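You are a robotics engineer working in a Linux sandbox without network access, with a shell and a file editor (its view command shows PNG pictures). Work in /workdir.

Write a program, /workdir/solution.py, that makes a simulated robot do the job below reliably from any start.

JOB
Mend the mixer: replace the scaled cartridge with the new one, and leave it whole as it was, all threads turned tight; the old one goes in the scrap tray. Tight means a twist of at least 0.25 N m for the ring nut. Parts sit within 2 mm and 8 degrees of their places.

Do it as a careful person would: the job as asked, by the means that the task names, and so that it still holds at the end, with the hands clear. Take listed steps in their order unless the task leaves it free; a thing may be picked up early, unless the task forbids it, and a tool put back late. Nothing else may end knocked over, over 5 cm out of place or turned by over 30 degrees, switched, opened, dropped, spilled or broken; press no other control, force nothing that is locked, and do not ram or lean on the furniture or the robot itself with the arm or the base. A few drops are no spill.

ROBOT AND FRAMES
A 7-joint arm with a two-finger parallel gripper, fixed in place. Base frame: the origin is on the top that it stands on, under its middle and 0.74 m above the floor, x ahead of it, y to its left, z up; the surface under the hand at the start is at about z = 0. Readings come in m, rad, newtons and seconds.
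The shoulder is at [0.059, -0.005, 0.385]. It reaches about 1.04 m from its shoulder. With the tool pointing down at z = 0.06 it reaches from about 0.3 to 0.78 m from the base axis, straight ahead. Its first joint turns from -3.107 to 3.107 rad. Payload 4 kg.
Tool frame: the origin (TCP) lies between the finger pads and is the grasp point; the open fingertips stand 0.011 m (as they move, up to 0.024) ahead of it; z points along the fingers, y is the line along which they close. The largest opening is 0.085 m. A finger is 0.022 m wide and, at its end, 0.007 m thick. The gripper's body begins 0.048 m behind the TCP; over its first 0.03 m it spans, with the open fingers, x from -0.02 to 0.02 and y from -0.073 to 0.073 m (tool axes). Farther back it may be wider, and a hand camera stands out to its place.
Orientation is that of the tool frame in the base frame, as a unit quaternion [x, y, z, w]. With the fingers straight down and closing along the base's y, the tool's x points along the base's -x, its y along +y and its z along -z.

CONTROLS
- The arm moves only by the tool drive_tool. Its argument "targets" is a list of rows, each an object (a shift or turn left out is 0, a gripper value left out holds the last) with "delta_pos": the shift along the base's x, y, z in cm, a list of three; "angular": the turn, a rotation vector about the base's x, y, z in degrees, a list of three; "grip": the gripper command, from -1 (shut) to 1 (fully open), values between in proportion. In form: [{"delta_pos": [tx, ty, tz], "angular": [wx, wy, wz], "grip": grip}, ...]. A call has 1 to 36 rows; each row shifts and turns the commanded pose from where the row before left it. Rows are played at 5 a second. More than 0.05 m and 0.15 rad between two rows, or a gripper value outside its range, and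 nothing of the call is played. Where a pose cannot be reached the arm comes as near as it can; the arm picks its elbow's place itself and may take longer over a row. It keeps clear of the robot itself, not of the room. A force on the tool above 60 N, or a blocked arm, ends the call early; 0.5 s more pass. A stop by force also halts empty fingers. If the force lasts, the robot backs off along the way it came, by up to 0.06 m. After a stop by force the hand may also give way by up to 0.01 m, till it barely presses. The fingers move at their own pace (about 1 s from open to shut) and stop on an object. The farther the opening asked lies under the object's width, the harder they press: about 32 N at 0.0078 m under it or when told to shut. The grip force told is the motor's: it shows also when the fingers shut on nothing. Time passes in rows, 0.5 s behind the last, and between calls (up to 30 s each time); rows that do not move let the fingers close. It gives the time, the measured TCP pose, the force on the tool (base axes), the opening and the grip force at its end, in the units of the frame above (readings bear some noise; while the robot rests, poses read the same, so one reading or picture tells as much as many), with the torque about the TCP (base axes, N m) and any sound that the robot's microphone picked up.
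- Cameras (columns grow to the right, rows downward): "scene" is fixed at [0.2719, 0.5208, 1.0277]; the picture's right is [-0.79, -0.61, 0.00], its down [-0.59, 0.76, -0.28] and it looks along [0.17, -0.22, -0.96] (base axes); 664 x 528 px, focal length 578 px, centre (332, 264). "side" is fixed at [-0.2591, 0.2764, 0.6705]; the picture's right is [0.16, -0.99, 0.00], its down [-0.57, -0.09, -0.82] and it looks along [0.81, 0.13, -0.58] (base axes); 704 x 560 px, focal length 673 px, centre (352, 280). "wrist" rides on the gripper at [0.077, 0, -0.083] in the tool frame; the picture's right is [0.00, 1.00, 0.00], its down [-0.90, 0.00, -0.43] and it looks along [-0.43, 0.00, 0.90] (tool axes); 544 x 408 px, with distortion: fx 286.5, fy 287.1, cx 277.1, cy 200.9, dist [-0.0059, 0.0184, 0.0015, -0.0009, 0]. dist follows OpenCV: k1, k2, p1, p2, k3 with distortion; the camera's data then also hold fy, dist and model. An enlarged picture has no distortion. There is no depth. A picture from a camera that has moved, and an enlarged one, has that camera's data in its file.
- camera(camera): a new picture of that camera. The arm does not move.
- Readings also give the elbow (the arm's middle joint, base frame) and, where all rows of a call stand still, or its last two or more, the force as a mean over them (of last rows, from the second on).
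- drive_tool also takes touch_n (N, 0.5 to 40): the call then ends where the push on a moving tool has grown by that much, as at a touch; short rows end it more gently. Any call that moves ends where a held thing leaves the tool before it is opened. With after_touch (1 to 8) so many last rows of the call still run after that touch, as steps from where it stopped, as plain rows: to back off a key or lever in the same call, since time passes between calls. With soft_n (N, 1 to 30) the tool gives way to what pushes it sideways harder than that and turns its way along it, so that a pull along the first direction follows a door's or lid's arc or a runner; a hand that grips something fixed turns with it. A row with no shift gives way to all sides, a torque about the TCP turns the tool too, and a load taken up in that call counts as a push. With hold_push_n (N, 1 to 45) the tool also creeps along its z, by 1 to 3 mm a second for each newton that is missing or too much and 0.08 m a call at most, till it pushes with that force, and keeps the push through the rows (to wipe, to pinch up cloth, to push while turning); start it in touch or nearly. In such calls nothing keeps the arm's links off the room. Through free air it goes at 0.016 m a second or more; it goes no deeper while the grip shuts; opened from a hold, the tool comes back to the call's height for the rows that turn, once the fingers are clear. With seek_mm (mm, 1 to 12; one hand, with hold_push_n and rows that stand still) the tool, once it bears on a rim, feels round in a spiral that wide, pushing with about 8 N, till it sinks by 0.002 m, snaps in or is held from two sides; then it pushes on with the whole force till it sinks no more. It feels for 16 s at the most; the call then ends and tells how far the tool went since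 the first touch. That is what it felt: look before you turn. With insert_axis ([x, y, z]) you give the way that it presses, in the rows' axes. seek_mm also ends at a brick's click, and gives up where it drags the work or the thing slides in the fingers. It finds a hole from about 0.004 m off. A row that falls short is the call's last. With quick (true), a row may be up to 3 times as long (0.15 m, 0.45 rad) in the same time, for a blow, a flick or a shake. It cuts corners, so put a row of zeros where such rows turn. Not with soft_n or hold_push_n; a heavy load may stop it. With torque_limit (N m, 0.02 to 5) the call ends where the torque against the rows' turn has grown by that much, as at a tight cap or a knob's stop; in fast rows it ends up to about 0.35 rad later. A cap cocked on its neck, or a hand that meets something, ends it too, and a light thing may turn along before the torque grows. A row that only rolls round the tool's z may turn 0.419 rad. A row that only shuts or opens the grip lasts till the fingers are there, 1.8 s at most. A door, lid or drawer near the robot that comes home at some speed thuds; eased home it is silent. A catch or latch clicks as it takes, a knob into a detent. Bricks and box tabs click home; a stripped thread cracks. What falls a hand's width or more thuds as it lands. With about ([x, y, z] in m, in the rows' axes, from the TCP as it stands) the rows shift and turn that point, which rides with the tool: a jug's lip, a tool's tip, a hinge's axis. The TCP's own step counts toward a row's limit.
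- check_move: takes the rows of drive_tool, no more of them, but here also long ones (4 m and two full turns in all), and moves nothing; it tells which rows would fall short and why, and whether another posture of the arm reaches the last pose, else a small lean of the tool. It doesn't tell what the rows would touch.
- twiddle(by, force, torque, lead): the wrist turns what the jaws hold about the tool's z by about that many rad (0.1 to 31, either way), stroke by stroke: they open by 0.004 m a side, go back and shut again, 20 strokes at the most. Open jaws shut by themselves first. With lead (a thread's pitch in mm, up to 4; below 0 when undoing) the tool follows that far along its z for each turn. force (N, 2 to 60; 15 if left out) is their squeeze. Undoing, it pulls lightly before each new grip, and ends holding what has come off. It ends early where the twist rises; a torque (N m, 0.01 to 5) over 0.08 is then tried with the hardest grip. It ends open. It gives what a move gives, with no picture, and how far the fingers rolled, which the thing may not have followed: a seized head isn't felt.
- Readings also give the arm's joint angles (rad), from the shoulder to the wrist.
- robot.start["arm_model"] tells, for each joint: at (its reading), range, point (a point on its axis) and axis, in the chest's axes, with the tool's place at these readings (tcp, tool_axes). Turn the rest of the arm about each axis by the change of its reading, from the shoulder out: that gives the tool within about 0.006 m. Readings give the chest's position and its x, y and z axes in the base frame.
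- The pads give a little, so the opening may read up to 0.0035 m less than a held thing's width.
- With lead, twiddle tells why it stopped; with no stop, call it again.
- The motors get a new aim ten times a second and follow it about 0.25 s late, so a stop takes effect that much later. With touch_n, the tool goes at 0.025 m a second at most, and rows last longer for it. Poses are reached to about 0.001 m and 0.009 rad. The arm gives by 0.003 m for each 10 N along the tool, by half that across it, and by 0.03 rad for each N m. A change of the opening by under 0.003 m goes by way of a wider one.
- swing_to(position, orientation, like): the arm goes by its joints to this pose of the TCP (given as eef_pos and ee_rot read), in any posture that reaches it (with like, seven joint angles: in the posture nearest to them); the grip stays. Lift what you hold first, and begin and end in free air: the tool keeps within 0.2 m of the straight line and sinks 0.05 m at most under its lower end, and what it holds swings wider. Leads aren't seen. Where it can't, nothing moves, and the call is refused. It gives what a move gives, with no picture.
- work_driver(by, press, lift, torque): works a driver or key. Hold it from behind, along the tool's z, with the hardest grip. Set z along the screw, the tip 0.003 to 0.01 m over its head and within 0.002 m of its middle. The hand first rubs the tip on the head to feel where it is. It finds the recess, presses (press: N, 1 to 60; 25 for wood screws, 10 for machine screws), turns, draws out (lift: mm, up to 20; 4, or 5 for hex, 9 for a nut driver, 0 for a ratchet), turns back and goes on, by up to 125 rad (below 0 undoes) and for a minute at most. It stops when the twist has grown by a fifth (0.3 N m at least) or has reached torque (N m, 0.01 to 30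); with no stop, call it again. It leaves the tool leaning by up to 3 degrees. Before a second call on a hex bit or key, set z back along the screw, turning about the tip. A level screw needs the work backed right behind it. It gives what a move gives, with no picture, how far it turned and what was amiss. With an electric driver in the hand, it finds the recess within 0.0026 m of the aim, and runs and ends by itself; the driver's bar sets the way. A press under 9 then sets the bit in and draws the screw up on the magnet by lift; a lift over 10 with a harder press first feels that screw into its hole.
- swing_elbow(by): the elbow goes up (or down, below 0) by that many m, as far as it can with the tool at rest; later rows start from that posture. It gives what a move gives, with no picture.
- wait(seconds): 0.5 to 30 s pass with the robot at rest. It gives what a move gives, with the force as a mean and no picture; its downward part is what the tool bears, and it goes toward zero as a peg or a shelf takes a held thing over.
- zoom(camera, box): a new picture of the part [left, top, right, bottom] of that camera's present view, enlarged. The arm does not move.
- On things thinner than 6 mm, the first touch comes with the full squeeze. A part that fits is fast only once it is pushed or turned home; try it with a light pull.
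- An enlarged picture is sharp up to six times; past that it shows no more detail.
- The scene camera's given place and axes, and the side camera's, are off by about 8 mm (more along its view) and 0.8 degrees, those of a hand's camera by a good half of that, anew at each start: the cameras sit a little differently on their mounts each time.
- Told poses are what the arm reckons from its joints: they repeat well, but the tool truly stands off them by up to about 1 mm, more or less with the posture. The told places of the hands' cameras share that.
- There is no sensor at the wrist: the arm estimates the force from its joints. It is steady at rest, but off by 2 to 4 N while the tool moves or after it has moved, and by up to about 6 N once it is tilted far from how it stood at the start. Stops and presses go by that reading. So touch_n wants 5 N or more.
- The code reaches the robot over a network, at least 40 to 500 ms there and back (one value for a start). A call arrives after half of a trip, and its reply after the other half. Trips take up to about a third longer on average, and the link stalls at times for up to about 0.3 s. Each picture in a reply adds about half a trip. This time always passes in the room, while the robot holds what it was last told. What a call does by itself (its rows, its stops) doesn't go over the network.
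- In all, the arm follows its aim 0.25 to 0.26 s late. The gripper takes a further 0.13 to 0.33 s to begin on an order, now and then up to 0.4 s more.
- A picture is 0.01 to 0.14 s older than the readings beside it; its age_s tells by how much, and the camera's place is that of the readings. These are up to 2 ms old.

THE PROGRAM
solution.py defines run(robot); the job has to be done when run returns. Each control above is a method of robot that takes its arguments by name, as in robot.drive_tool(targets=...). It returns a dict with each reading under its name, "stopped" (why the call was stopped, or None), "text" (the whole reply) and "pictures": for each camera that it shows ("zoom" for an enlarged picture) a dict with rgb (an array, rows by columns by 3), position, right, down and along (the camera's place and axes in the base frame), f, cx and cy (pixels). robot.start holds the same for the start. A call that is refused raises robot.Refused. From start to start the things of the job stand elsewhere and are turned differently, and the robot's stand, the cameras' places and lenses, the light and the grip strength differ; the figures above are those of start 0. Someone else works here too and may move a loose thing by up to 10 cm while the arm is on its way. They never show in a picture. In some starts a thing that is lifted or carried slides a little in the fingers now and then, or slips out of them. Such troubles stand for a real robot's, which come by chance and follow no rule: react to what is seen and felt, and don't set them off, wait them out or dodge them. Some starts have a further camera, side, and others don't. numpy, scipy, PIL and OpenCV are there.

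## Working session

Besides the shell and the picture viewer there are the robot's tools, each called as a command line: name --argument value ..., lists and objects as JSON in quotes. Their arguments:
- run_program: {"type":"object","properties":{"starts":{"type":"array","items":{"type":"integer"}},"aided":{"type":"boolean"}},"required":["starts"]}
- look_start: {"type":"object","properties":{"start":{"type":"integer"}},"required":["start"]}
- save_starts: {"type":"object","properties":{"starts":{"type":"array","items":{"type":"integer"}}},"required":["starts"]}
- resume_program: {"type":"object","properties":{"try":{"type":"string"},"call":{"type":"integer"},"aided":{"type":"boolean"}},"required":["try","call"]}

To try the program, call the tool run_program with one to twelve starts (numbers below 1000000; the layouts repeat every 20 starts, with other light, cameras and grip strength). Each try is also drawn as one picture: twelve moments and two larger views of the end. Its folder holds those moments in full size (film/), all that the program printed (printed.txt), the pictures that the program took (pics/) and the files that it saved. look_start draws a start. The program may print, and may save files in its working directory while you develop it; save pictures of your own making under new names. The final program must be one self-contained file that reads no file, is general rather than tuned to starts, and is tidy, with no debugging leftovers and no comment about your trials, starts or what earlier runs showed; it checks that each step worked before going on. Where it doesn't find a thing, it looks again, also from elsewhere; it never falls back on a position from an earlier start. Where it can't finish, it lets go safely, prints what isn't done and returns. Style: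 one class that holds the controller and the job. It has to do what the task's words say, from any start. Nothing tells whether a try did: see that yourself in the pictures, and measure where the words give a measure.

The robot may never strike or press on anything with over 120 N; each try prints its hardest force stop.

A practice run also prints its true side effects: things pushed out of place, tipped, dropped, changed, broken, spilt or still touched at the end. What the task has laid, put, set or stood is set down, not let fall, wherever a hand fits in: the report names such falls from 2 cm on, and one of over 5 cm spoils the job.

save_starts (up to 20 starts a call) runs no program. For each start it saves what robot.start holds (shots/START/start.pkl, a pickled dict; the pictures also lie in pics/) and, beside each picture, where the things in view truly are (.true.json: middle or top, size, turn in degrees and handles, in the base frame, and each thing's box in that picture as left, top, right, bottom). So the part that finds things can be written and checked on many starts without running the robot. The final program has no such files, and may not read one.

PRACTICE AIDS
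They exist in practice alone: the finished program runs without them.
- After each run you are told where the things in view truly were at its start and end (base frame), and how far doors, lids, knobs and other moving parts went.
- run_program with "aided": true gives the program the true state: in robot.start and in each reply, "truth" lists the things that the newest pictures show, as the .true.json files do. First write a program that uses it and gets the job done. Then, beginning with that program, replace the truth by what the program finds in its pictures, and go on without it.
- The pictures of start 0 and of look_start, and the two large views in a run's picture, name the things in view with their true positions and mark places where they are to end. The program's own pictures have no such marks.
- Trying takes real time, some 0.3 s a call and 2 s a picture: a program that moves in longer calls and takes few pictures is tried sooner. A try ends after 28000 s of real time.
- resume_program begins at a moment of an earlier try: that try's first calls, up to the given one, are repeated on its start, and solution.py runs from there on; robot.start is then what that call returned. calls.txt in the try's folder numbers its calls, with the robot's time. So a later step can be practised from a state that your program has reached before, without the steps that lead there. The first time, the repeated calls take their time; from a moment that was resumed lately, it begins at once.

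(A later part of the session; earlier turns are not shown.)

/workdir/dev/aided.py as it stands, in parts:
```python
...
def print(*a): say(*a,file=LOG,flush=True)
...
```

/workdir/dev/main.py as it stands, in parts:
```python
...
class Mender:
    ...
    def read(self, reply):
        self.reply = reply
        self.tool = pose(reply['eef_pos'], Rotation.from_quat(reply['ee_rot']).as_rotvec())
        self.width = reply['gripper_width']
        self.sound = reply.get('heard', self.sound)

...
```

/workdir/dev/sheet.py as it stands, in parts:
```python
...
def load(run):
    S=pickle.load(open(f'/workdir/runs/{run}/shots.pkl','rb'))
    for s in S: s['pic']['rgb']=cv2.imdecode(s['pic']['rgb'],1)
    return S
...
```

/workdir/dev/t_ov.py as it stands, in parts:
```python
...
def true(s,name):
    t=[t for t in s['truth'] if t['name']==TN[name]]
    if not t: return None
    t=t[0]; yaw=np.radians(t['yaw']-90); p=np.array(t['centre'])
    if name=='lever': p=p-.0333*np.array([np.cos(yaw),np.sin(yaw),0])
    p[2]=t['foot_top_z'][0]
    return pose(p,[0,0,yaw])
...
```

```bash
cd /workdir; cat > dev/seg.sh <<'E'
#!/bin/bash
# seg.sh 017_14 from to [width]
grep -vE "LOOK|sight_mixer" /workdir/runs/${1/_/_start}/log.txt | sed -E 's/ cpu=.*//; s/<logged//; s/; the commanded.*//; s/the force on the tool changed by as much as was asked/TOUCH/; s/  +/ /g' | ( [ -n "$Q" ] && cat || sed -E 's/ q=\[[^]]*\]//' ) | awk -v a=$2 -v b=$3 '/FIT/{n=$2; s=$0; sub(/.*score=/,"",s); s=s+0; if (n==pn) {if (s>bs) {bs=s; bl=$0}} else {if (bl) print bl; bl=""; pn=n; bs=s; bl=$0}; if (n<a||n>b) bl=""; next} {if (bl) print bl; bl=""; pn=-1; if ($1+0>0) n=$1; if (n>=a && n<=b) print}' | cut -c1-${4:-190}
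E
chmod +x dev/seg.sh; grep -n "passed its limit" runs/017_start*/log.txt | cut -c1-90; Q=1 dev/seg.sh 017_14 97 125
```

```text
runs/017_start14/log.txt:169:124 hop<pick<take_off t=198.2 p=[0.3861 0.3219 0.1059] psi=14
runs/017_start14/log.txt:170:SETBACK the arm did not get there (stopped in row 7: the forc
runs/017_start17/log.txt:349:248 hop<pick<put_on t=387.6 p=[0.1341 0.5594 0.1401] psi=89.8
runs/017_start17/log.txt:350:SETBACK the arm did not get there (stopped in row 4: the forc
runs/017_start20/log.txt:1224:534 hop<pick<put_on t=733.4 p=[ 0.0571 -0.2865  0.3238] psi=
runs/017_start20/log.txt:1225:SETBACK the arm did not get there (stopped in row 21: the fo
runs/017_start29/log.txt:454:300 hop<pick<put_on t=442.9 p=[ 0.4226 -0.2168  0.269 ] psi=8
runs/017_start29/log.txt:455:SETBACK the arm did not get there (stopped in row 4: the forc
97 unscrew<pick<take_off t=164.6 p=[0.382 0.3252 0.1286] psi=135.8 lean=0.0 F=[-2.0, 2.3, 0.6] Tz=0.08 w=0.0467 q=[ 1.34 0.9 0.89 1.84 -0.91 0.88 2.37] 
98 unscrew<pick<take_off t=165.6 p=[0.3821 0.3248 0.1314] psi=135.6 lean=0.0 F=[-1.7, 1.6, -0.8] Tz=0.05 w=0.0467 q=[ 1.34 0.89 0.89 1.83 -0.9 0.88 2.37] 
99 pick<take_off t=168.6 p=[0.3827 0.3253 0.1885] psi=135.5 lean=0.0 F=[-0.3, -0.2, 0.0] Tz=-0.18 w=0.0467 q=[ 1.39 0.8 0.98 1.8 -0.79 0.99 2.28] 
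100 hop<lower<take_off t=169.6 p=[0.3827 0.3249 0.2035] psi=135.4 lean=0.0 F=[-0.8, 1.0, 0.3] Tz=0.0 w=0.0467 q=[ 1.4 0.78 0.99 1.78 -0.76 1.02 2.26] 
101 hop<lower<take_off t=172.7 p=[0.2305 0.5121 0.2031] psi=48.6 lean=-0.4 F=[-1.5, -0.1, 0.7] Tz=0.13 w=0.0 q=[ 1.85 1.07 1.27 1.47 -1.03 1.37 0.34] stopped in row 12: the held thing left t
SETBACK the ring nut slipped out
102 set_fingers<let_go<<module> t=174.5 p=[0.2318 0.5122 0.2028] psi=48.5 lean=-0.4 F=[0.4, 0.5, 0.9] Tz=-0.03 w=0.0704 q=[ 1.85 1.07 1.27 1.47 -1.02 1.37 0.33] 
103 let_go<<module><_run_code t=175.3 p=[0.2318 0.5122 0.2028] psi=48.5 lean=-0.4 F=[0.3, 0.4, 0.7] Tz=-0.02 w=0.0704 q=[ 1.85 1.07 1.27 1.47 -1.02 1.37 0.33] 
STEP take_off nut
104 hop<look_out<search t=176.3 p=[0.2319 0.5122 0.238 ] psi=48.5 lean=-0.3 F=[-1.1, 0.3, 0.7] Tz=0.0 w=0.0704 q=[ 1.85 1.02 1.31 1.43 -0.98 1.43 0.31] 
105 hop<look_out<search t=177.3 p=[0.2519 0.5353 0.237 ] psi=48.7 lean=-8.7 F=[-0.6, 1.3, -0.3] Tz=0.09 w=0.0704 q=[ 1.66 1.1 1.22 1.11 -0.96 1.65 0.19] 
106 hop<look_out<search t=178.1 p=[0.2526 0.5357 0.2087] psi=48.6 lean=-8.6 F=[-1.2, 0.2, 1.0] Tz=0.0 w=0.0704 q=[ 1.67 1.14 1.22 1.15 -1. 1.6 0.22] 
107 settle<hop<look_out t=178.9 p=[0.2512 0.5359 0.2072] psi=48.6 lean=-8.4 F=[-1.8, -0.1, -0.5] Tz=-0.06 w=0.0704 q=[ 1.67 1.14 1.22 1.15 -1. 1.6 0.22] 
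 FIT 109 recognise<spot<search ['nut'] score=0.129 at=[ 0.3613 0.4544 -0. ] d=[ 0.5 -1.2 0. ] [0. 0. 0.] err=[-0.7 5.4 -0.3] yaw=-75 tilt=0.0/180
 FIT 110 recognise<spot<search ['nut'] score=0.204 at=[ 0.4122 0.1931 -0. ] d=[ 1.4 -7.6 0. ] [0. 0. 0.] err=[ 50.2 -255.9 -0.3] yaw=-75 tilt=0.0/180
111 hop<pick<take_off t=181.1 p=[0.2519 0.5351 0.3126] psi=48.6 lean=-8.4 F=[-0.7, -0.2, 1.3] Tz=0.01 w=0.0704 q=[ 1.64 1.02 1.26 0.99 -0.93 1.79 0.14] 
112 hop<pick<take_off t=184.1 p=[0.4122 0.1929 0.3123] psi=120.3 lean=0.2 F=[-0.6, 0.3, -0.6] Tz=-0.04 w=0.0716 q=[ 1.28 0.49 1.14 1.82 -0.49 1.15 2.12] 
113 hop<pick<take_off t=186.1 p=[0.4119 0.1926 0.0581] psi=120.2 lean=-0.1 F=[-0.3, 1.4, 2.1] Tz=0.1 w=0.0716 q=[ 0.95 0.93 0.67 2.04 -1.1 0.59 2.61] 
 FIT 114 confirm<pick<take_off ['nut'] score=0.049 at=[ 0.4099 0.1968 -0. ] d=[-2.3 3.7 0. ] [ 0. 0. -0.] err=[ 47.9 -252.2 -0.3] yaw=-75 tilt=0.0/180
SETBACK the ring nut is no longer where it was
115 set_fingers<let_go<<module> t=187.1 p=[0.4122 0.1926 0.0586] psi=120.1 lean=0.0 F=[-1.3, 0.3, 2.0] Tz=0.17 w=0.0716 q=[ 0.95 0.93 0.66 2.04 -1.1 0.59 2.61] 
116 let_go<<module><_run_code t=189.3 p=[0.4123 0.193 0.1997] psi=120.1 lean=-0.0 F=[-0.1, 0.7, 0.4] Tz=-0.05 w=0.0716 q=[ 1.14 0.66 0.96 1.98 -0.72 0.88 2.3 ] 
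STEP take_off nut
117 hop<look_out<search t=190.5 p=[0.4125 0.193 0.3118] psi=120.1 lean=0.0 F=[-0.4, 0.5, 0.1] Tz=-0.03 w=0.0716 q=[ 1.29 0.5 1.15 1.82 -0.5 1.15 2.13] 
118 hop<look_out<search t=191.5 p=[0.3968 0.2197 0.3125] psi=120.0 lean=-8.6 F=[-1.0, 0.6, 0.2] Tz=0.09 w=0.0716 q=[ 1.5 0.55 1.22 1.82 -0.4 1.12 1.93] 
119 hop<look_out<search t=192.7 p=[0.3975 0.2201 0.2065] psi=120.0 lean=-8.5 F=[-0.9, 0.1, -0.4] Tz=0.26 w=0.0716 q=[ 1.38 0.71 1.05 1.96 -0.61 0.87 2.06] 
 FIT 121 recognise<spot<search ['nut'] score=0.201 at=[ 0.382 0.3185 -0. ] d=[-7.4 -5.1 0. ] [ 0. 0. -0.] err=[ 20. -130.5 -0.3] yaw=-75 tilt=0.0/180
122 hop<pick<take_off t=194.4 p=[0.3969 0.22 0.3127] psi=120.1 lean=-8.4 F=[-0.7, 1.0, 0.3] Tz=-0.22 w=0.0716 q=[ 1.5 0.55 1.23 1.81 -0.42 1.13 1.94] 
123 hop<pick<take_off t=195.8 p=[0.3817 0.3186 0.3119] psi=150.2 lean=0.1 F=[-1.5, 0.2, 1.6] Tz=-0.01 w=0.0716 q=[ 1.4 0.56 0.96 1.65 -0.48 1.2 2.3 ] 
124 hop<pick<take_off t=198.2 p=[0.3861 0.3219 0.1059] psi=149.8 lean=0.2 F=[-2.2, -1.7, 4.5] Tz=0.06 w=0.0716 q=[ 1.2 0.85 0.66 1.88 -0.86 0.68 2.61] stopped in row 7: the force on the tool
SETBACK the arm did not get there (stopped in row 7: the force on the tool passed its limit at 80 N (the readings are from after the stop)
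125 set_fingers<let_go<<module> t=198.9 p=[0.3852 0.3223 0.1063] psi=149.9 lean=0.2 F=[-1.1, -0.7, -0.3] Tz=0.13 w=0.0716 q=[ 1.2 0.85 0.67 1.88 -0.86 0.69 2.6 ] ['stops so far: 1, the harde
```

```bash
cd /workdir; Q=1 dev/seg.sh 017_17 238 252 220; echo; dev/seg.sh 017_29 268 302 170
```

```text
 FIT 239 inspect<put_on ['dome'] score=0.223 at=[0.1895 0.5499 0.098 ] d=[-0.1 -0.3 0. ] [ 0.1 0.2 -0. ] err=[-0.5 -0.1 0.2] yaw=-15 tilt=0.2/0
STEP put_on lever
240 hop<look_out<search t=380.8 p=[0.1899 0.549 0.2098] psi=76.0 lean=0.0 F=[1.2, -0.2, 1.8] Tz=-0.29 w=0.074 q=[ 0.84 1.08 -1.13 1.31 0.96 1.33 -0.64] 
241 hop<look_out<search t=382.7 p=[0.0183 0.4219 0.2101] psi=76.0 lean=0.1 F=[0.3, 0.8, -0.6] Tz=-0.2 w=0.074 q=[ 0.97 0.88 -1.18 1.84 0.93 1.1 -1.19] 
 FIT 243 recognise<spot<search ['lever'] score=0.220 at=[0.0422 0.3998 0. ] d=[-0.2 -1.4 0. ] [0. 0. 2.] err=[ 0.9 -0.5 -0.5] yaw=2 tilt=0.0/0
 FIT 244 recognise<spot<search ['lever'] score=0.219 at=[0.0422 0.3998 0. ] d=[ 0.7 -2. 0. ] [0. 0. 1.9] err=[ 0.8 -0.5 -0.5] yaw=2 tilt=0.0/0
 FIT 245 recognise<spot<search ['lever'] score=0.140 at=[-0.0904 0.1858 0. ] d=[-2.4 7.2 0. ] [ 0. 0. -7.3] err=[-120. -268. -0.5] yaw=113 tilt=0.0/0
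 FIT 246 recognise<spot<search ['lever'] score=0.236 at=[0.1355 0.5574 0. ] d=[0. 0.5 0. ] [0. 0. 0.7] err=[118.9 101.1 -0.5] yaw=136 tilt=0.0/0
247 hop<pick<put_on t=386.2 p=[0.1364 0.5575 0.2093] psi=90.8 lean=3.7 F=[-0.1, 1.1, 1.8] Tz=-0.16 w=0.072 q=[ 0.88 1.08 -1.19 1.4 1.04 1.27 -0.55] 
248 hop<pick<put_on t=387.6 p=[0.1341 0.5594 0.1401] psi=89.8 lean=4.3 F=[-2.0, 0.4, 2.8] Tz=-0.13 w=0.0776 q=[ 0.96 1.13 -1.06 1.48 1.16 1.14 -0.68] stopped in row 4: the force on the tool passed its limit at 92 N (the 
SETBACK the arm did not get there (stopped in row 4: the force on the tool passed its limit at 92 N (the readings are from after the stop)
249 set_fingers<let_go<<module> t=388.4 p=[0.1344 0.5594 0.1406] psi=90.0 lean=4.4 F=[-0.5, -0.3, 3.9] Tz=-0.14 w=0.0776 q=[ 0.95 1.13 -1.07 1.48 1.15 1.14 -0.67] ['heard: snap', 'stops so far: 1, the hardest at 92 N']
250 let_go<<module><_run_code t=389.5 p=[0.1355 0.5593 0.199 ] psi=90.0 lean=4.4 F=[0.1, 0.0, 0.4] Tz=-0.27 w=0.0772 q=[ 0.93 1.06 -1.13 1.44 1.07 1.23 -0.61] ['stops so far: 1, the hardest at 92 N']
STEP put_on lever
251 hop<look_out<search t=390.3 p=[0.1349 0.559 0.2086] psi=90.0 lean=4.4 F=[0.7, 0.7, 1.3] Tz=-0.18 w=0.0772 q=[ 0.92 1.05 -1.15 1.43 1.07 1.26 -0.6 ] ['stops so far: 1, the hardest at 92 N']
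252 hop<look_out<search t=391.2 p=[0.137 0.5245 0.2088] psi=90.2 lean=0.1 F=[-0.1, -0.6, -0.6] Tz=-0.24 w=0.0772 q=[ 0.85 1.06 -1.19 1.45 0.97 1.29 -0.55] ['stops so far: 1, the hardest at 92 N']

 FIT 268 recognise<spot<search ['lever'] score=0.131 at=[0.4751 0.1197 0. ] d=[-0. -1.6 0. ] [0. 0. 7.1] err=[-152.2 -223.6 -0.5] yaw=-135 tilt=0.0/0
 FIT 269 recognise<spot<search ['lever'] score=0.102 at=[0.4967 0.0104 0. ] d=[ 4.3 -1.7 0. ] [ 0. 0. -0.3] err=[ -97. -299.7 -0.5] yaw=-45 tilt=0.0/0
270 hop<pick<put_on t=406.9 p=[ 0.441 -0.0366 0.3147] psi=-92.4 lean=0.1 F=[-0.4, 0.7, 0.4] Tz=-0.1 w=0.0729 
271 hop<pick<put_on t=412.1 p=[ 0.4744 -0.0305 0.3149] psi=89.9 lean=-8.0 F=[-0.6, 1.2, 1.4] Tz=-0.01 w=0.0729 
272 hop<pick<put_on t=414.1 p=[ 0.4741 -0.0304 0.0599] psi=89.7 lean=-8.1 F=[-0.2, 0.9, 0.5] Tz=0.12 w=0.0729 
 FIT 273 confirm<pick<put_on ['lever'] score=0.046 at=[ 0.4743 -0.0317 0. ] d=[-1.5 -0.1 0. ] [ 0. 0. -1.2] err=[-151.8 -308.4 -0.5] yaw=43 tilt=0.0/0
SETBACK the lever is no longer where it was
274 set_fingers<let_go<<module> t=415.0 p=[ 0.474 -0.0306 0.0602] psi=89.8 lean=-8.0 F=[0.0, 0.6, -0.1] Tz=0.09 w=0.0729 
275 let_go<<module><_run_code t=417.7 p=[ 0.4744 -0.0303 0.1988] psi=89.8 lean=-8.0 F=[-0.8, -0.4, 0.7] Tz=-0.08 w=0.0729 
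STEP put_on lever
276 hop<look_out<search t=418.6 p=[ 0.4746 -0.0306 0.2246] psi=89.8 lean=-8.1 F=[-1.4, -0.8, -0.2] Tz=-0.09 w=0.0729 
277 hop<look_out<search t=419.5 p=[0.4743 0.0022 0.2237] psi=89.8 lean=-0.0 F=[-0.7, 0.2, 0.3] Tz=0.08 w=0.0729 
278 hop<look_out<search t=420.5 p=[0.4742 0.0023 0.2086] psi=89.7 lean=-0.0 F=[-0.7, 0.2, 1.1] Tz=0.09 w=0.0729 
 FIT 280 recognise<spot<search ['lever'] score=0.166 at=[ 0.424 -0.0781 0. ] d=[-3.1 1.1 0. ] [ 0. 0. -0.5] err=[-207.6 -421.1 -0.5] yaw=-143 tilt=0.0/0
 FIT 281 recognise<spot<search ['lever'] score=0.170 at=[ 0.4244 -0.0782 0. ] d=[-3. -4.9 0. ] [0. 0. 6.6] err=[-207.5 -421.1 -0.5] yaw=-143 tilt=0.0/0
 FIT 282 recognise<spot<search ['lever'] score=0.115 at=[0.5401 0.0592 0. ] d=[ 1.2 -3.5 0. ] [0. 0. 2.4] err=[ -56.7 -236.8 -0.5] yaw=-20 tilt=0.0/0
 FIT 283 recognise<spot<search ['lever'] score=0.110 at=[0.4863 0.0198 0. ] d=[ 5.9 -0.2 0. ] [ 0. 0. -0.9] err=[-107.4 -290.7 -0.5] yaw=-46 tilt=0.0/0
284 hop<pick<put_on t=423.9 p=[0.4743 0.0027 0.3144] psi=89.7 lean=0.1 F=[0.2, 0.4, 0.1] Tz=-0.03 w=0.0729 
285 hop<pick<put_on t=425.3 p=[ 0.4249 -0.0786 0.3142] psi=81.8 lean=-28.0 F=[-0.8, 0.3, 0.5] Tz=0.1 w=0.0729 
286 hop<pick<put_on t=428.0 p=[ 0.4245 -0.0784 0.0627] psi=81.8 lean=-28.0 F=[-1.2, 0.5, 1.0] Tz=0.01 w=0.0729 
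 FIT 287 confirm<pick<put_on ['lever'] score=0.054 at=[ 0.4262 -0.0763 0. ] d=[-2.1 1.5 0. ] [0. 0. 5.] err=[-202.8 -419.5 -0.5] yaw=-138 tilt=0.0/0
SETBACK the lever is no longer where it was
288 set_fingers<let_go<<module> t=428.9 p=[ 0.4246 -0.0784 0.0627] psi=81.8 lean=-28.0 F=[-1.3, 0.6, 0.9] Tz=0.03 w=0.0729 
289 let_go<<module><_run_code t=431.7 p=[ 0.4246 -0.0785 0.1998] psi=81.8 lean=-28.0 F=[-0.7, -0.6, 0.7] Tz=0.03 w=0.0729 
STEP put_on lever
290 hop<look_out<search t=432.9 p=[ 0.4245 -0.0778 0.3124] psi=81.9 lean=-27.9 F=[-1.1, -0.1, 0.1] Tz=-0.04 w=0.0729 
291 hop<look_out<search t=434.1 p=[ 0.4246 -0.0794 0.3122] psi=81.8 lean=-8.6 F=[-0.8, -0.5, 0.5] Tz=-0.05 w=0.0729 
292 hop<look_out<search t=436.0 p=[ 0.4243 -0.0805 0.2078] psi=81.7 lean=-8.6 F=[-0.7, -0.3, 0.3] Tz=-0.11 w=0.0729 
 FIT 294 recognise<spot<search ['lever'] score=0.154 at=[0.4396 0.0131 0. ] d=[-1.7 -7. 0. ] [0. 0. 6.6] err=[-154.1 -297.4 -0.5] yaw=-46 tilt=0.0/0
 FIT 295 recognise<spot<search ['lever'] score=0.174 at=[ 0.424 -0.0893 0. ] d=[-4.4 -4.6 0. ] [0. 0. 6.] err=[-203.8 -432.5 -0.5] yaw=-137 tilt=0.0/0
 FIT 296 recognise<spot<search ['lever'] score=0.154 at=[0.4397 0.0122 0. ] d=[2.9 5.4 0. ] [0. 0. 7.3] err=[-154. -297.9 -0.5] yaw=-45 tilt=0.0/0
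 FIT 297 recognise<spot<search ['lever'] score=0.192 at=[ 0.4213 -0.2145 0. ] d=[5. 1.9 0. ] [ 0. 0. -1.2] err=[-205.1 -491.2 -0.5] yaw=44 tilt=0.0/0
298 hop<pick<put_on t=439.5 p=[ 0.4239 -0.0798 0.3127] psi=81.7 lean=-8.6 F=[-1.4, 0.4, 0.6] Tz=-0.13 w=0.0729 
299 hop<pick<put_on t=441.7 p=[ 0.4213 -0.2143 0.3124] psi=88.7 lean=-20.4 F=[-1.6, -0.1, 0.8] Tz=0.03 w=0.0729 
300 hop<pick<put_on t=442.9 p=[ 0.4226 -0.2168 0.269 ] psi=88.2 lean=-22.5 F=[-1.4, -0.8, -0.8] Tz=0.18 w=0.0741 stopped in row 4: the force on the tool passed its limit 
SETBACK the arm did not get there (stopped in row 4: the force on the tool passed its limit at 88 N (the readings are from after the stop)
301 set_fingers<let_go<<module> t=444.4 p=[ 0.4233 -0.2166 0.27 ] psi=88.4 lean=-22.5 F=[-1.1, 0.6, 0.9] Tz=0.07 w=0.0745 ['stops so far: 1, the hardest at 88 N']
302 let_go<<module><_run_code t=445.2 p=[ 0.4232 -0.2166 0.27 ] psi=88.4 lean=-22.5 F=[-1.1, 0.6, 1.0] Tz=0.07 w=0.0745 ['stops so far: 1, the hardest at 88 N']
STEP put_on lever
```

```bash
cd /workdir; for r in 15 25 20; do echo == $r; for n in $(grep -B1 "slipped out" runs/017_start$r/log.txt | grep -oE "^[0-9]+"); do dev/seg.sh 017_$r $((n-3)) $((n)) 150; grep -A40 "^$n " runs/017_start$r/log.txt | grep -m1 -oE "heard[^]]*"; python - <<E
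import pickle
R=pickle.load(open('runs/017_start$r/rec.pkl','rb'))
for i in range($n-2,$n+3):
    print(i+1,[(t['name'][:6],t['centre'],t['yaw'],t['tilt']) for t in R['calls'][i][2].get('truth') or [] if 'centre' in t and t['name'][:4] not in ('leaf','scra','scal')])
E
done; done
```

```text
== 15
151 set_fingers<take_hold<pick t=224.5 p=[0.335 0.0776 0.0821] psi=-23.4 lean=-4.2 F=[0.0, -0.2, 0.7] Tz=0.2 w=0.0088 
152 pick<put_on t=226.5 p=[0.3344 0.0776 0.1124] psi=-23.4 lean=-4.2 F=[0.3, -0.5, -0.1] Tz=0.02 w=0.0088 
153 hop<seat<put_on t=227.7 p=[0.3351 0.0774 0.2167] psi=-23.4 lean=-4.2 F=[-0.4, 0.8, -0.9] Tz=-0.06 w=0.0088 
154 hop<seat<put_on t=231.3 p=[ 0.5398 -0.1225 0.2176] psi=-1.9 lean=-4.4 F=[-0.1, -2.0, 0.8] Tz=0.01 w=0.0 stopped in row 15: the held thing left the
SETBACK the new cartridge slipped out
heard: thud'
153 [('new ca', [0.336, 0.077, 0.174], 157.0, 0), ('tap le', [0.626, 0.109, 0.016], 135.0, 0), ('dome c', [0.475, 0.11, 0.016], -135.0, 0)]
154 [('new ca', [0.463, 0.021, 0.017], -104.0, 90), ('tap le', [0.626, 0.109, 0.016], 135.0, 0), ('dome c', [0.475, 0.11, 0.016], -135.0, 0)]
155 [('new ca', [0.463, 0.02, 0.017], -104.0, 90), ('tap le', [0.626, 0.109, 0.016], 135.0, 0), ('dome c', [0.475, 0.11, 0.016], -135.0, 0)]
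156 [('new ca', [0.463, 0.02, 0.017], -104.0, 90), ('tap le', [0.626, 0.109, 0.016], 135.0, 0), ('dome c', [0.475, 0.11, 0.016], -135.0, 0)]
157 [('new ca', [0.463, 0.02, 0.017], -104.0, 90), ('tap le', [0.626, 0.109, 0.016], 135.0, 0), ('dome c', [0.475, 0.11, 0.016], -135.0, 0)]
== 25
46 set_fingers<take_hold<pick t=60.2 p=[ 0.3254 -0.4516 0.1221] psi=-60.0 lean=0.1 F=[1.4, 0.6, -1.1] Tz=0.05 w=0.0521 
47 pick<take_off t=63.4 p=[ 0.3253 -0.4513 0.1871] psi=-60.0 lean=0.1 F=[-0.3, -0.2, -1.2] Tz=-0.09 w=0.0521 ['heard: pop']
48 hop<lower<take_off t=64.3 p=[ 0.3251 -0.4516 0.2018] psi=-60.0 lean=0.1 F=[-1.5, 1.3, -1.8] Tz=-0.06 w=0.0521 
49 hop<lower<take_off t=67.4 p=[ 0.467 -0.2733 0.2013] psi=29.9 lean=-0.3 F=[1.6, 1.0, -0.3] Tz=-0.06 w=0.0412 ['heard: thud']
SETBACK the dome cover slipped out
heard: thud'
48 [('new ca', [0.187, -0.21, 0.04], 148.0, 0), ('tap le', [0.562, -0.441, 0.016], 45.0, 0), ('ring n', [0.325, -0.452, 0.108], 135.0, 0), ('dome c', [0.325, -0.452, 0.194], 135.0, 0)]
49 [('new ca', [0.187, -0.21, 0.04], 148.0, 0), ('tap le', [0.562, -0.441, 0.016], 45.0, 0), ('ring n', [0.325, -0.452, 0.108], 135.0, 0), ('dome c', [0.469, -0.32, 0.031], 159.0, 47)]
50 [('new ca', [0.187, -0.21, 0.04], 148.0, 0), ('tap le', [0.562, -0.441, 0.016], 45.0, 0), ('ring n', [0.325, -0.452, 0.108], 135.0, 0), ('dome c', [0.434, -0.339, 0.016], 164.0, 0)]
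51 [('new ca', [0.187, -0.21, 0.04], 148.0, 0), ('tap le', [0.562, -0.441, 0.016], 45.0, 0), ('ring n', [0.325, -0.452, 0.108], 135.0, 0), ('dome c', [0.434, -0.339, 0.016], 164.0, 0)]
52 [('new ca', [0.187, -0.21, 0.04], 148.0, 0), ('tap le', [0.562, -0.441, 0.016], 45.0, 0), ('ring n', [0.325, -0.452, 0.108], 135.0, 0), ('dome c', [0.434, -0.339, 0.016], 164.0, 0)]
191 set_fingers<take_hold<pick t=271.1 p=[ 0.5195 -0.2914 0.0245] psi=-45.1 lean=0.1 F=[-0.3, 0.2, -0.2] Tz=-0.1 w=0.0468 
192 pick<put_on t=272.8 p=[ 0.5198 -0.2913 0.0547] psi=-45.1 lean=0.1 F=[-0.7, 0.7, -1.5] Tz=-0.1 w=0.0468 
193 hop<seat<put_on t=274.2 p=[ 0.5195 -0.2907 0.2106] psi=-45.1 lean=0.0 F=[-1.3, 1.1, -0.1] Tz=-0.08 w=0.0468 
194 hop<seat<put_on t=276.3 p=[ 0.4184 -0.3944 0.2096] psi=-53.2 lean=-0.0 F=[-2.9, -1.4, -0.6] Tz=-0.03 w=0.0 stopped in row 8: the held thing left t
SETBACK the ring nut slipped out
heard: thud'
193 [('new ca', [0.326, -0.452, 0.115], 136.0, 0), ('tap le', [0.562, -0.441, 0.016], 45.0, 0), ('ring n', [0.52, -0.291, 0.195], -137.0, 0), ('dome c', [0.414, -0.221, 0.016], 74.0, 0)]
194 [('new ca', [0.326, -0.452, 0.115], 136.0, 0), ('tap le', [0.562, -0.441, 0.016], 45.0, 0), ('ring n', [0.442, -0.349, 0.009], 9.0, 180), ('dome c', [0.414, -0.221, 0.016], 74.0, 0)]
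195 [('new ca', [0.326, -0.452, 0.115], 136.0, 0), ('tap le', [0.562, -0.441, 0.016], 45.0, 0), ('ring n', [0.442, -0.349, 0.009], 9.0, 180), ('dome c', [0.414, -0.221, 0.016], 74.0, 0)]
196 [('new ca', [0.326, -0.452, 0.115], 136.0, 0), ('tap le', [0.562, -0.441, 0.016], 45.0, 0), ('ring n', [0.442, -0.349, 0.009], 9.0, 180), ('dome c', [0.414, -0.221, 0.016], 74.0, 0)]
197 [('new ca', [0.326, -0.452, 0.115], 136.0, 0), ('tap le', [0.562, -0.441, 0.016], 45.0, 0), ('ring n', [0.442, -0.349, 0.009], 9.0, 180), ('dome c', [0.414, -0.221, 0.016], 74.0, 0)]
== 20
26 hop<pick<take_off t=37.9 p=[0.4514 0.3265 0.1898] psi=134.6 lean=0.0 F=[0.1, -0.5, 1.6] Tz=-0.15 w=0.0724 
27 pick<take_off t=40.3 p=[0.452 0.3259 0.154 ] psi=134.7 lean=0.0 F=[-0.9, -0.5, 0.4] Tz=0.09 w=0.0724 
28 set_fingers<take_hold<pick t=42.4 p=[0.4522 0.3258 0.1545] psi=134.6 lean=-0.0 F=[-1.4, -0.9, 0.5] Tz=-0.04 w=0.0467 
29 pick<take_off t=45.3 p=[0.452 0.3263 0.187 ] psi=134.7 lean=0.1 F=[0.1, -0.4, 0.0] Tz=0.11 w=0.0 stopped in row 7: the held thing left the tool
SETBACK the lever slipped out
28 [('new ca', [0.242, 0.16, 0.04], 112.0, 0), ('tap le', [0.429, 0.349, 0.146], -135.0, 1), ('dome c', [0.453, 0.325, 0.114], -135.0, 0)]
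29 [('new ca', [0.242, 0.16, 0.04], 112.0, 0), ('tap le', [0.315, 0.137, 0.016], -78.0, 1), ('dome c', [0.453, 0.325, 0.114], -135.0, 0)]
30 [('new ca', [0.242, 0.16, 0.04], 112.0, 0), ('tap le', [0.317, 0.14, 0.016], -84.0, 0), ('dome c', [0.453, 0.325, 0.114], -135.0, 0)]
31 [('new ca', [0.242, 0.16, 0.04], 112.0, 0), ('tap le', [0.317, 0.14, 0.016], -84.0, 0), ('dome c', [0.453, 0.325, 0.114], -135.0, 0)]
32 [('new ca', [0.242, 0.16, 0.04], 112.0, 0), ('tap le', [0.317, 0.14, 0.016], -84.0, 0), ('dome c', [0.453, 0.325, 0.114], -135.0, 0)]
295 set_fingers<take_hold<pick t=499.5 p=[0.3023 0.5178 0.0241] psi=44.7 lean=0.0 F=[-1.5, -1.3, -0.1] Tz=0.12 w=0.0467 
296 pick<put_on t=501.5 p=[0.3024 0.5179 0.0539] psi=44.7 lean=0.0 F=[-0.3, 1.3, -0.8] Tz=0.06 w=0.0467 
297 hop<seat<put_on t=503.3 p=[0.3024 0.5172 0.2253] psi=44.7 lean=0.0 F=[-0.6, 0.9, 0.3] Tz=0.06 w=0.0432 ['heard: thud']
298 hop<seat<put_on t=504.4 p=[0.3063 0.5136 0.2237] psi=42.9 lean=0.0 F=[-0.6, -0.1, -0.1] Tz=-0.07 w=0.0 stopped in row 2: the held thing left the t
SETBACK the lever slipped out
297 [('new ca', [0.453, 0.326, 0.114], -133.0, 0), ('tap le', [0.379, 0.559, 0.028], -55.0, 100), ('dome c', [0.453, 0.325, 0.114], -149.0, 0)]
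298 [('new ca', [0.453, 0.326, 0.114], -133.0, 0), ('tap le', [0.408, 0.592, 0.019], 40.0, 90), ('dome c', [0.453, 0.325, 0.114], -149.0, 0)]
299 [('new ca', [0.453, 0.326, 0.114], -133.0, 0), ('tap le', [0.408, 0.592, 0.019], 40.0, 90), ('dome c', [0.453, 0.325, 0.114], -149.0, 0)]
300 [('new ca', [0.453, 0.326, 0.114], -133.0, 0), ('tap le', [0.408, 0.592, 0.019], 40.0, 90), ('dome c', [0.453, 0.325, 0.114], -149.0, 0)]
301 [('new ca', [0.453, 0.326, 0.114], -133.0, 0), ('tap le', [0.408, 0.592, 0.019], 40.0, 90), ('dome c', [0.453, 0.325, 0.114], -149.0, 0)]
```

```bash
cd /workdir
grep -E "FIT .*recognise.*'(nut|lever|new)'" runs/017_start25/log.txt | awk '$2>194{print $2}' | uniq | head -5 | tr '\n' ' '; echo; grep -E "FIT .*recognise" runs/017_start15/log.txt | awk '$2>154{print $2,$5}' | uniq | head -12 | tr '\n' ' '; echo; dev/seg.sh 017_20 299 345 150 | grep FIT; python -c "
import json;print([t for t in json.load(open('shots/0/pics/000_scene.true.json')) ] if 0 else open([__import__('glob').glob('shots/0/**/*scene*.true.json',recursive=True)][0][0]).read()[:1500])"
```

```text
202 203 205 206 207 
169 score=0.069 169 score=0.072 169 score=0.071 169 score=0.073 171 score=0.071 171 score=0.074 171 score=0.066 171 score=0.068 176 score=0.102 176 score=0.100 176 score=0.106 176 score=0.110 
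 FIT 306 recognise<spot<search ['lever'] score=0.074 at=[0.376 0.5723 0. ] d=[-6.1 3.9 0. ] [ 0. 0. -4.2] err=[-10.2 -44.9 -3.5] yaw=1 tilt=0.0/90
 FIT 307 recognise<spot<search ['lever'] score=0.111 at=[0.2117 0.6494 0. ] d=[-0.7 -0.5 0. ] [ 0. 0. -0.1] err=[-219.8 81. -3.5] yaw=-175 tilt=0.0/90
 FIT 308 recognise<spot<search ['lever'] score=0.119 at=[0.3825 0.5646 0. ] d=[-5.1 -0.8 0. ] [0. 0. 0.7] err=[-38.6 3.2 -3.5] yaw=163 tilt=0.0/90
 FIT 309 recognise<spot<search ['lever'] score=0.105 at=[0.0772 0.53 0. ] d=[7.8 0.2 0. ] [0. 0. 0.5] err=[-307.5 -38.2 -3.5] yaw=96 tilt=0.0/90
 FIT 311 recognise<spot<search ['lever'] score=0.102 at=[0.4809 0.6353 0. ] d=[-1.5 -2.8 0. ] [ 0. 0. -3.7] err=[47.8 21.3 -3.5] yaw=-89 tilt=0.0/90
 FIT 312 recognise<spot<search ['lever'] score=0.104 at=[0.2827 0.4389 0. ] d=[-3.6 0.9 0. ] [ 0. 0. -0.7] err=[-134.2 -185.1 -3.5] yaw=-56 tilt=0.0/9
 FIT 313 recognise<spot<search ['lever'] score=0.110 at=[0.283 0.439 0. ] d=[-0.8 -0.8 0. ] [0. 0. 0.5] err=[-158.1 -148.9 -3.5] yaw=-137 tilt=0.0/90
 FIT 314 recognise<spot<search ['lever'] score=0.110 at=[0.2828 0.4391 0. ] d=[-0.7 1. 0. ] [ 0. 0. -0.6] err=[-134.1 -185. -3.5] yaw=-56 tilt=0.0/90
 FIT 319 recognise<spot<search ['lever'] score=0.131 at=[0.4908 0.4455 0. ] d=[5.4 8. 0. ] [ 0. 0. -6.1] err=[ 59.8 -170.6 -3.5] yaw=-84 tilt=0.0/90
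 FIT 320 recognise<spot<search ['lever'] score=0.096 at=[-0.0007 0.4574 0. ] d=[0. 0. 0.] [0. 0. 0.] err=[-385.2 -111.1 -3.5] yaw=95 tilt=0.0/90
 FIT 321 recognise<spot<search ['lever'] score=0.093 at=[0.0468 0.5058 0. ] d=[ 0.4 -1.1 0. ] [ 0. 0. -0.4] err=[-337.4 -62.8 -3.5] yaw=95 tilt=0.0/90
 FIT 322 recognise<spot<search ['lever'] score=0.142 at=[0.1818 0.6382 0. ] d=[-0.1 -1.9 0. ] [0. 0. 5.8] err=[-250.4 23.3 -3.5] yaw=-87 tilt=0.0/90
 FIT 324 recognise<spot<search ['lever'] score=0.106 at=[0.4807 0.6358 0. ] d=[-1.7 -3.3 0. ] [ 0. 0. -3.3] err=[47.8 21.6 -3.5] yaw=-88 tilt=0.0/90
 FIT 325 recognise<spot<search ['lever'] score=0.087 at=[0.4806 0.6352 0. ] d=[-0.2 -2.7 0. ] [ 0. 0. -3.7] err=[47.6 21.2 -3.5] yaw=-89 tilt=0.0/90
 FIT 326 recognise<spot<search ['lever'] score=0.136 at=[0.2812 0.3605 0. ] d=[-4.6 -1.7 0. ] [0. 0. 1.9] err=[-117.2 -263.3 -3.5] yaw=-23 tilt=0.0/90
 FIT 327 recognise<spot<search ['lever'] score=0.124 at=[0.2811 0.3606 0. ] d=[-5.8 1.4 0. ] [0. 0. 1.8] err=[-117.3 -263.3 -3.5] yaw=-23 tilt=0.0/90
 FIT 332 recognise<spot<search ['lever'] score=0.113 at=[0.1039 0.183 0. ] d=[ 0.7 -1.1 0. ] [ 0. 0. -2.5] err=[-282.7 -383.5 -3.5] yaw=100 tilt=0.0/9
 FIT 333 recognise<spot<search ['lever'] score=0.169 at=[0.3728 0.3693 0. ] d=[-1.2 -1.3 0. ] [0. 0. 0.2] err=[ -11.6 -246.2 -3.5] yaw=5 tilt=0.0/90
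 FIT 334 recognise<spot<search ['lever'] score=0.212 at=[0.5581 0.1791 0. ] d=[ 1.8 -2. 0. ] [0. 0. 2.5] err=[ 127.7 -437.5 -3.5] yaw=-82 tilt=0.0/90
 FIT 335 recognise<spot<search ['lever'] score=0.139 at=[0.5303 0.0136 0. ] d=[-1.2 2.4 0. ] [ 0. 0. -3.4] err=[ 103.6 -550.8 -3.5] yaw=174 tilt=0.0/9
 FIT 340 confirm<pick<put_on ['lever'] score=0.059 at=[0.5567 0.1797 0. ] d=[ 0.5 -1.4 0. ] [ 0. 0. -0.2] err=[ 126.2 -436.8 -3.5] yaw=-83 tilt=0.0/90
{"time_s": 0.0, "things": [{"name": "new cartridge", "centre": [0.242, 0.16, 0.04], "size": [0.035, 0.035, 0.079], "yaw": 112.0, "tilt": 0, "foot_top_z": [0.0, 0.079], "box": [447, 262, 470, 285]}, {"name": "tap lever", "centre": [0.429, 0.349, 0.146], "size": [0.047, 0.113, 0.031], "yaw": -135.0, "tilt": 1, "foot_top_z": [0.13, 0.162], "box": [293, 236, 323, 308]}, {"name": "dome cover", "centre": [0.453, 0.325, 0.114], "size": [0.052, 0.052, 0.032], "yaw": -135.0, "tilt": 0, "foot_top_z": [0.098, 0.13], "box": [292, 253, 324, 275]}, {"name": "mixer scrap", "top": [0.615, 0.544, 0.004], "size": [0.124, 0.104], "yaw": -135.0}, {"name": "leaflet", "centre": [0.651, 0.121, 0.133], "size": [0.42, 0.193, 0.265], "yaw": -132.0, "tilt": 0, "foot_top_z": [0.0, 0.265], "box": [146, 3, 416, 196]}]}
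```

```bash
cd /workdir; ls; ls dev
```

```text
dev
mont.py
pics
runs
shots
solution.py
start0
aided.py
ba0.py
build.sh
cal.pkl
e1.py
e2.py
e3.py
e4.py
e5.py
e6.py
e7.py
e8.py
head.py
main.py
main_v1.py
models.py
ov.py
seg.sh
sheet.py
stats.py
t_cal.py
t_cart.py
t_cart2.py
t_geo.py
t_hand.py
t_ins.py
t_lev.py
t_ov.py
t_rz.py
t_scene.py
t_tri.py
t_tune.py
t_yz.py
tail.py
vis.py
xlib.py
```

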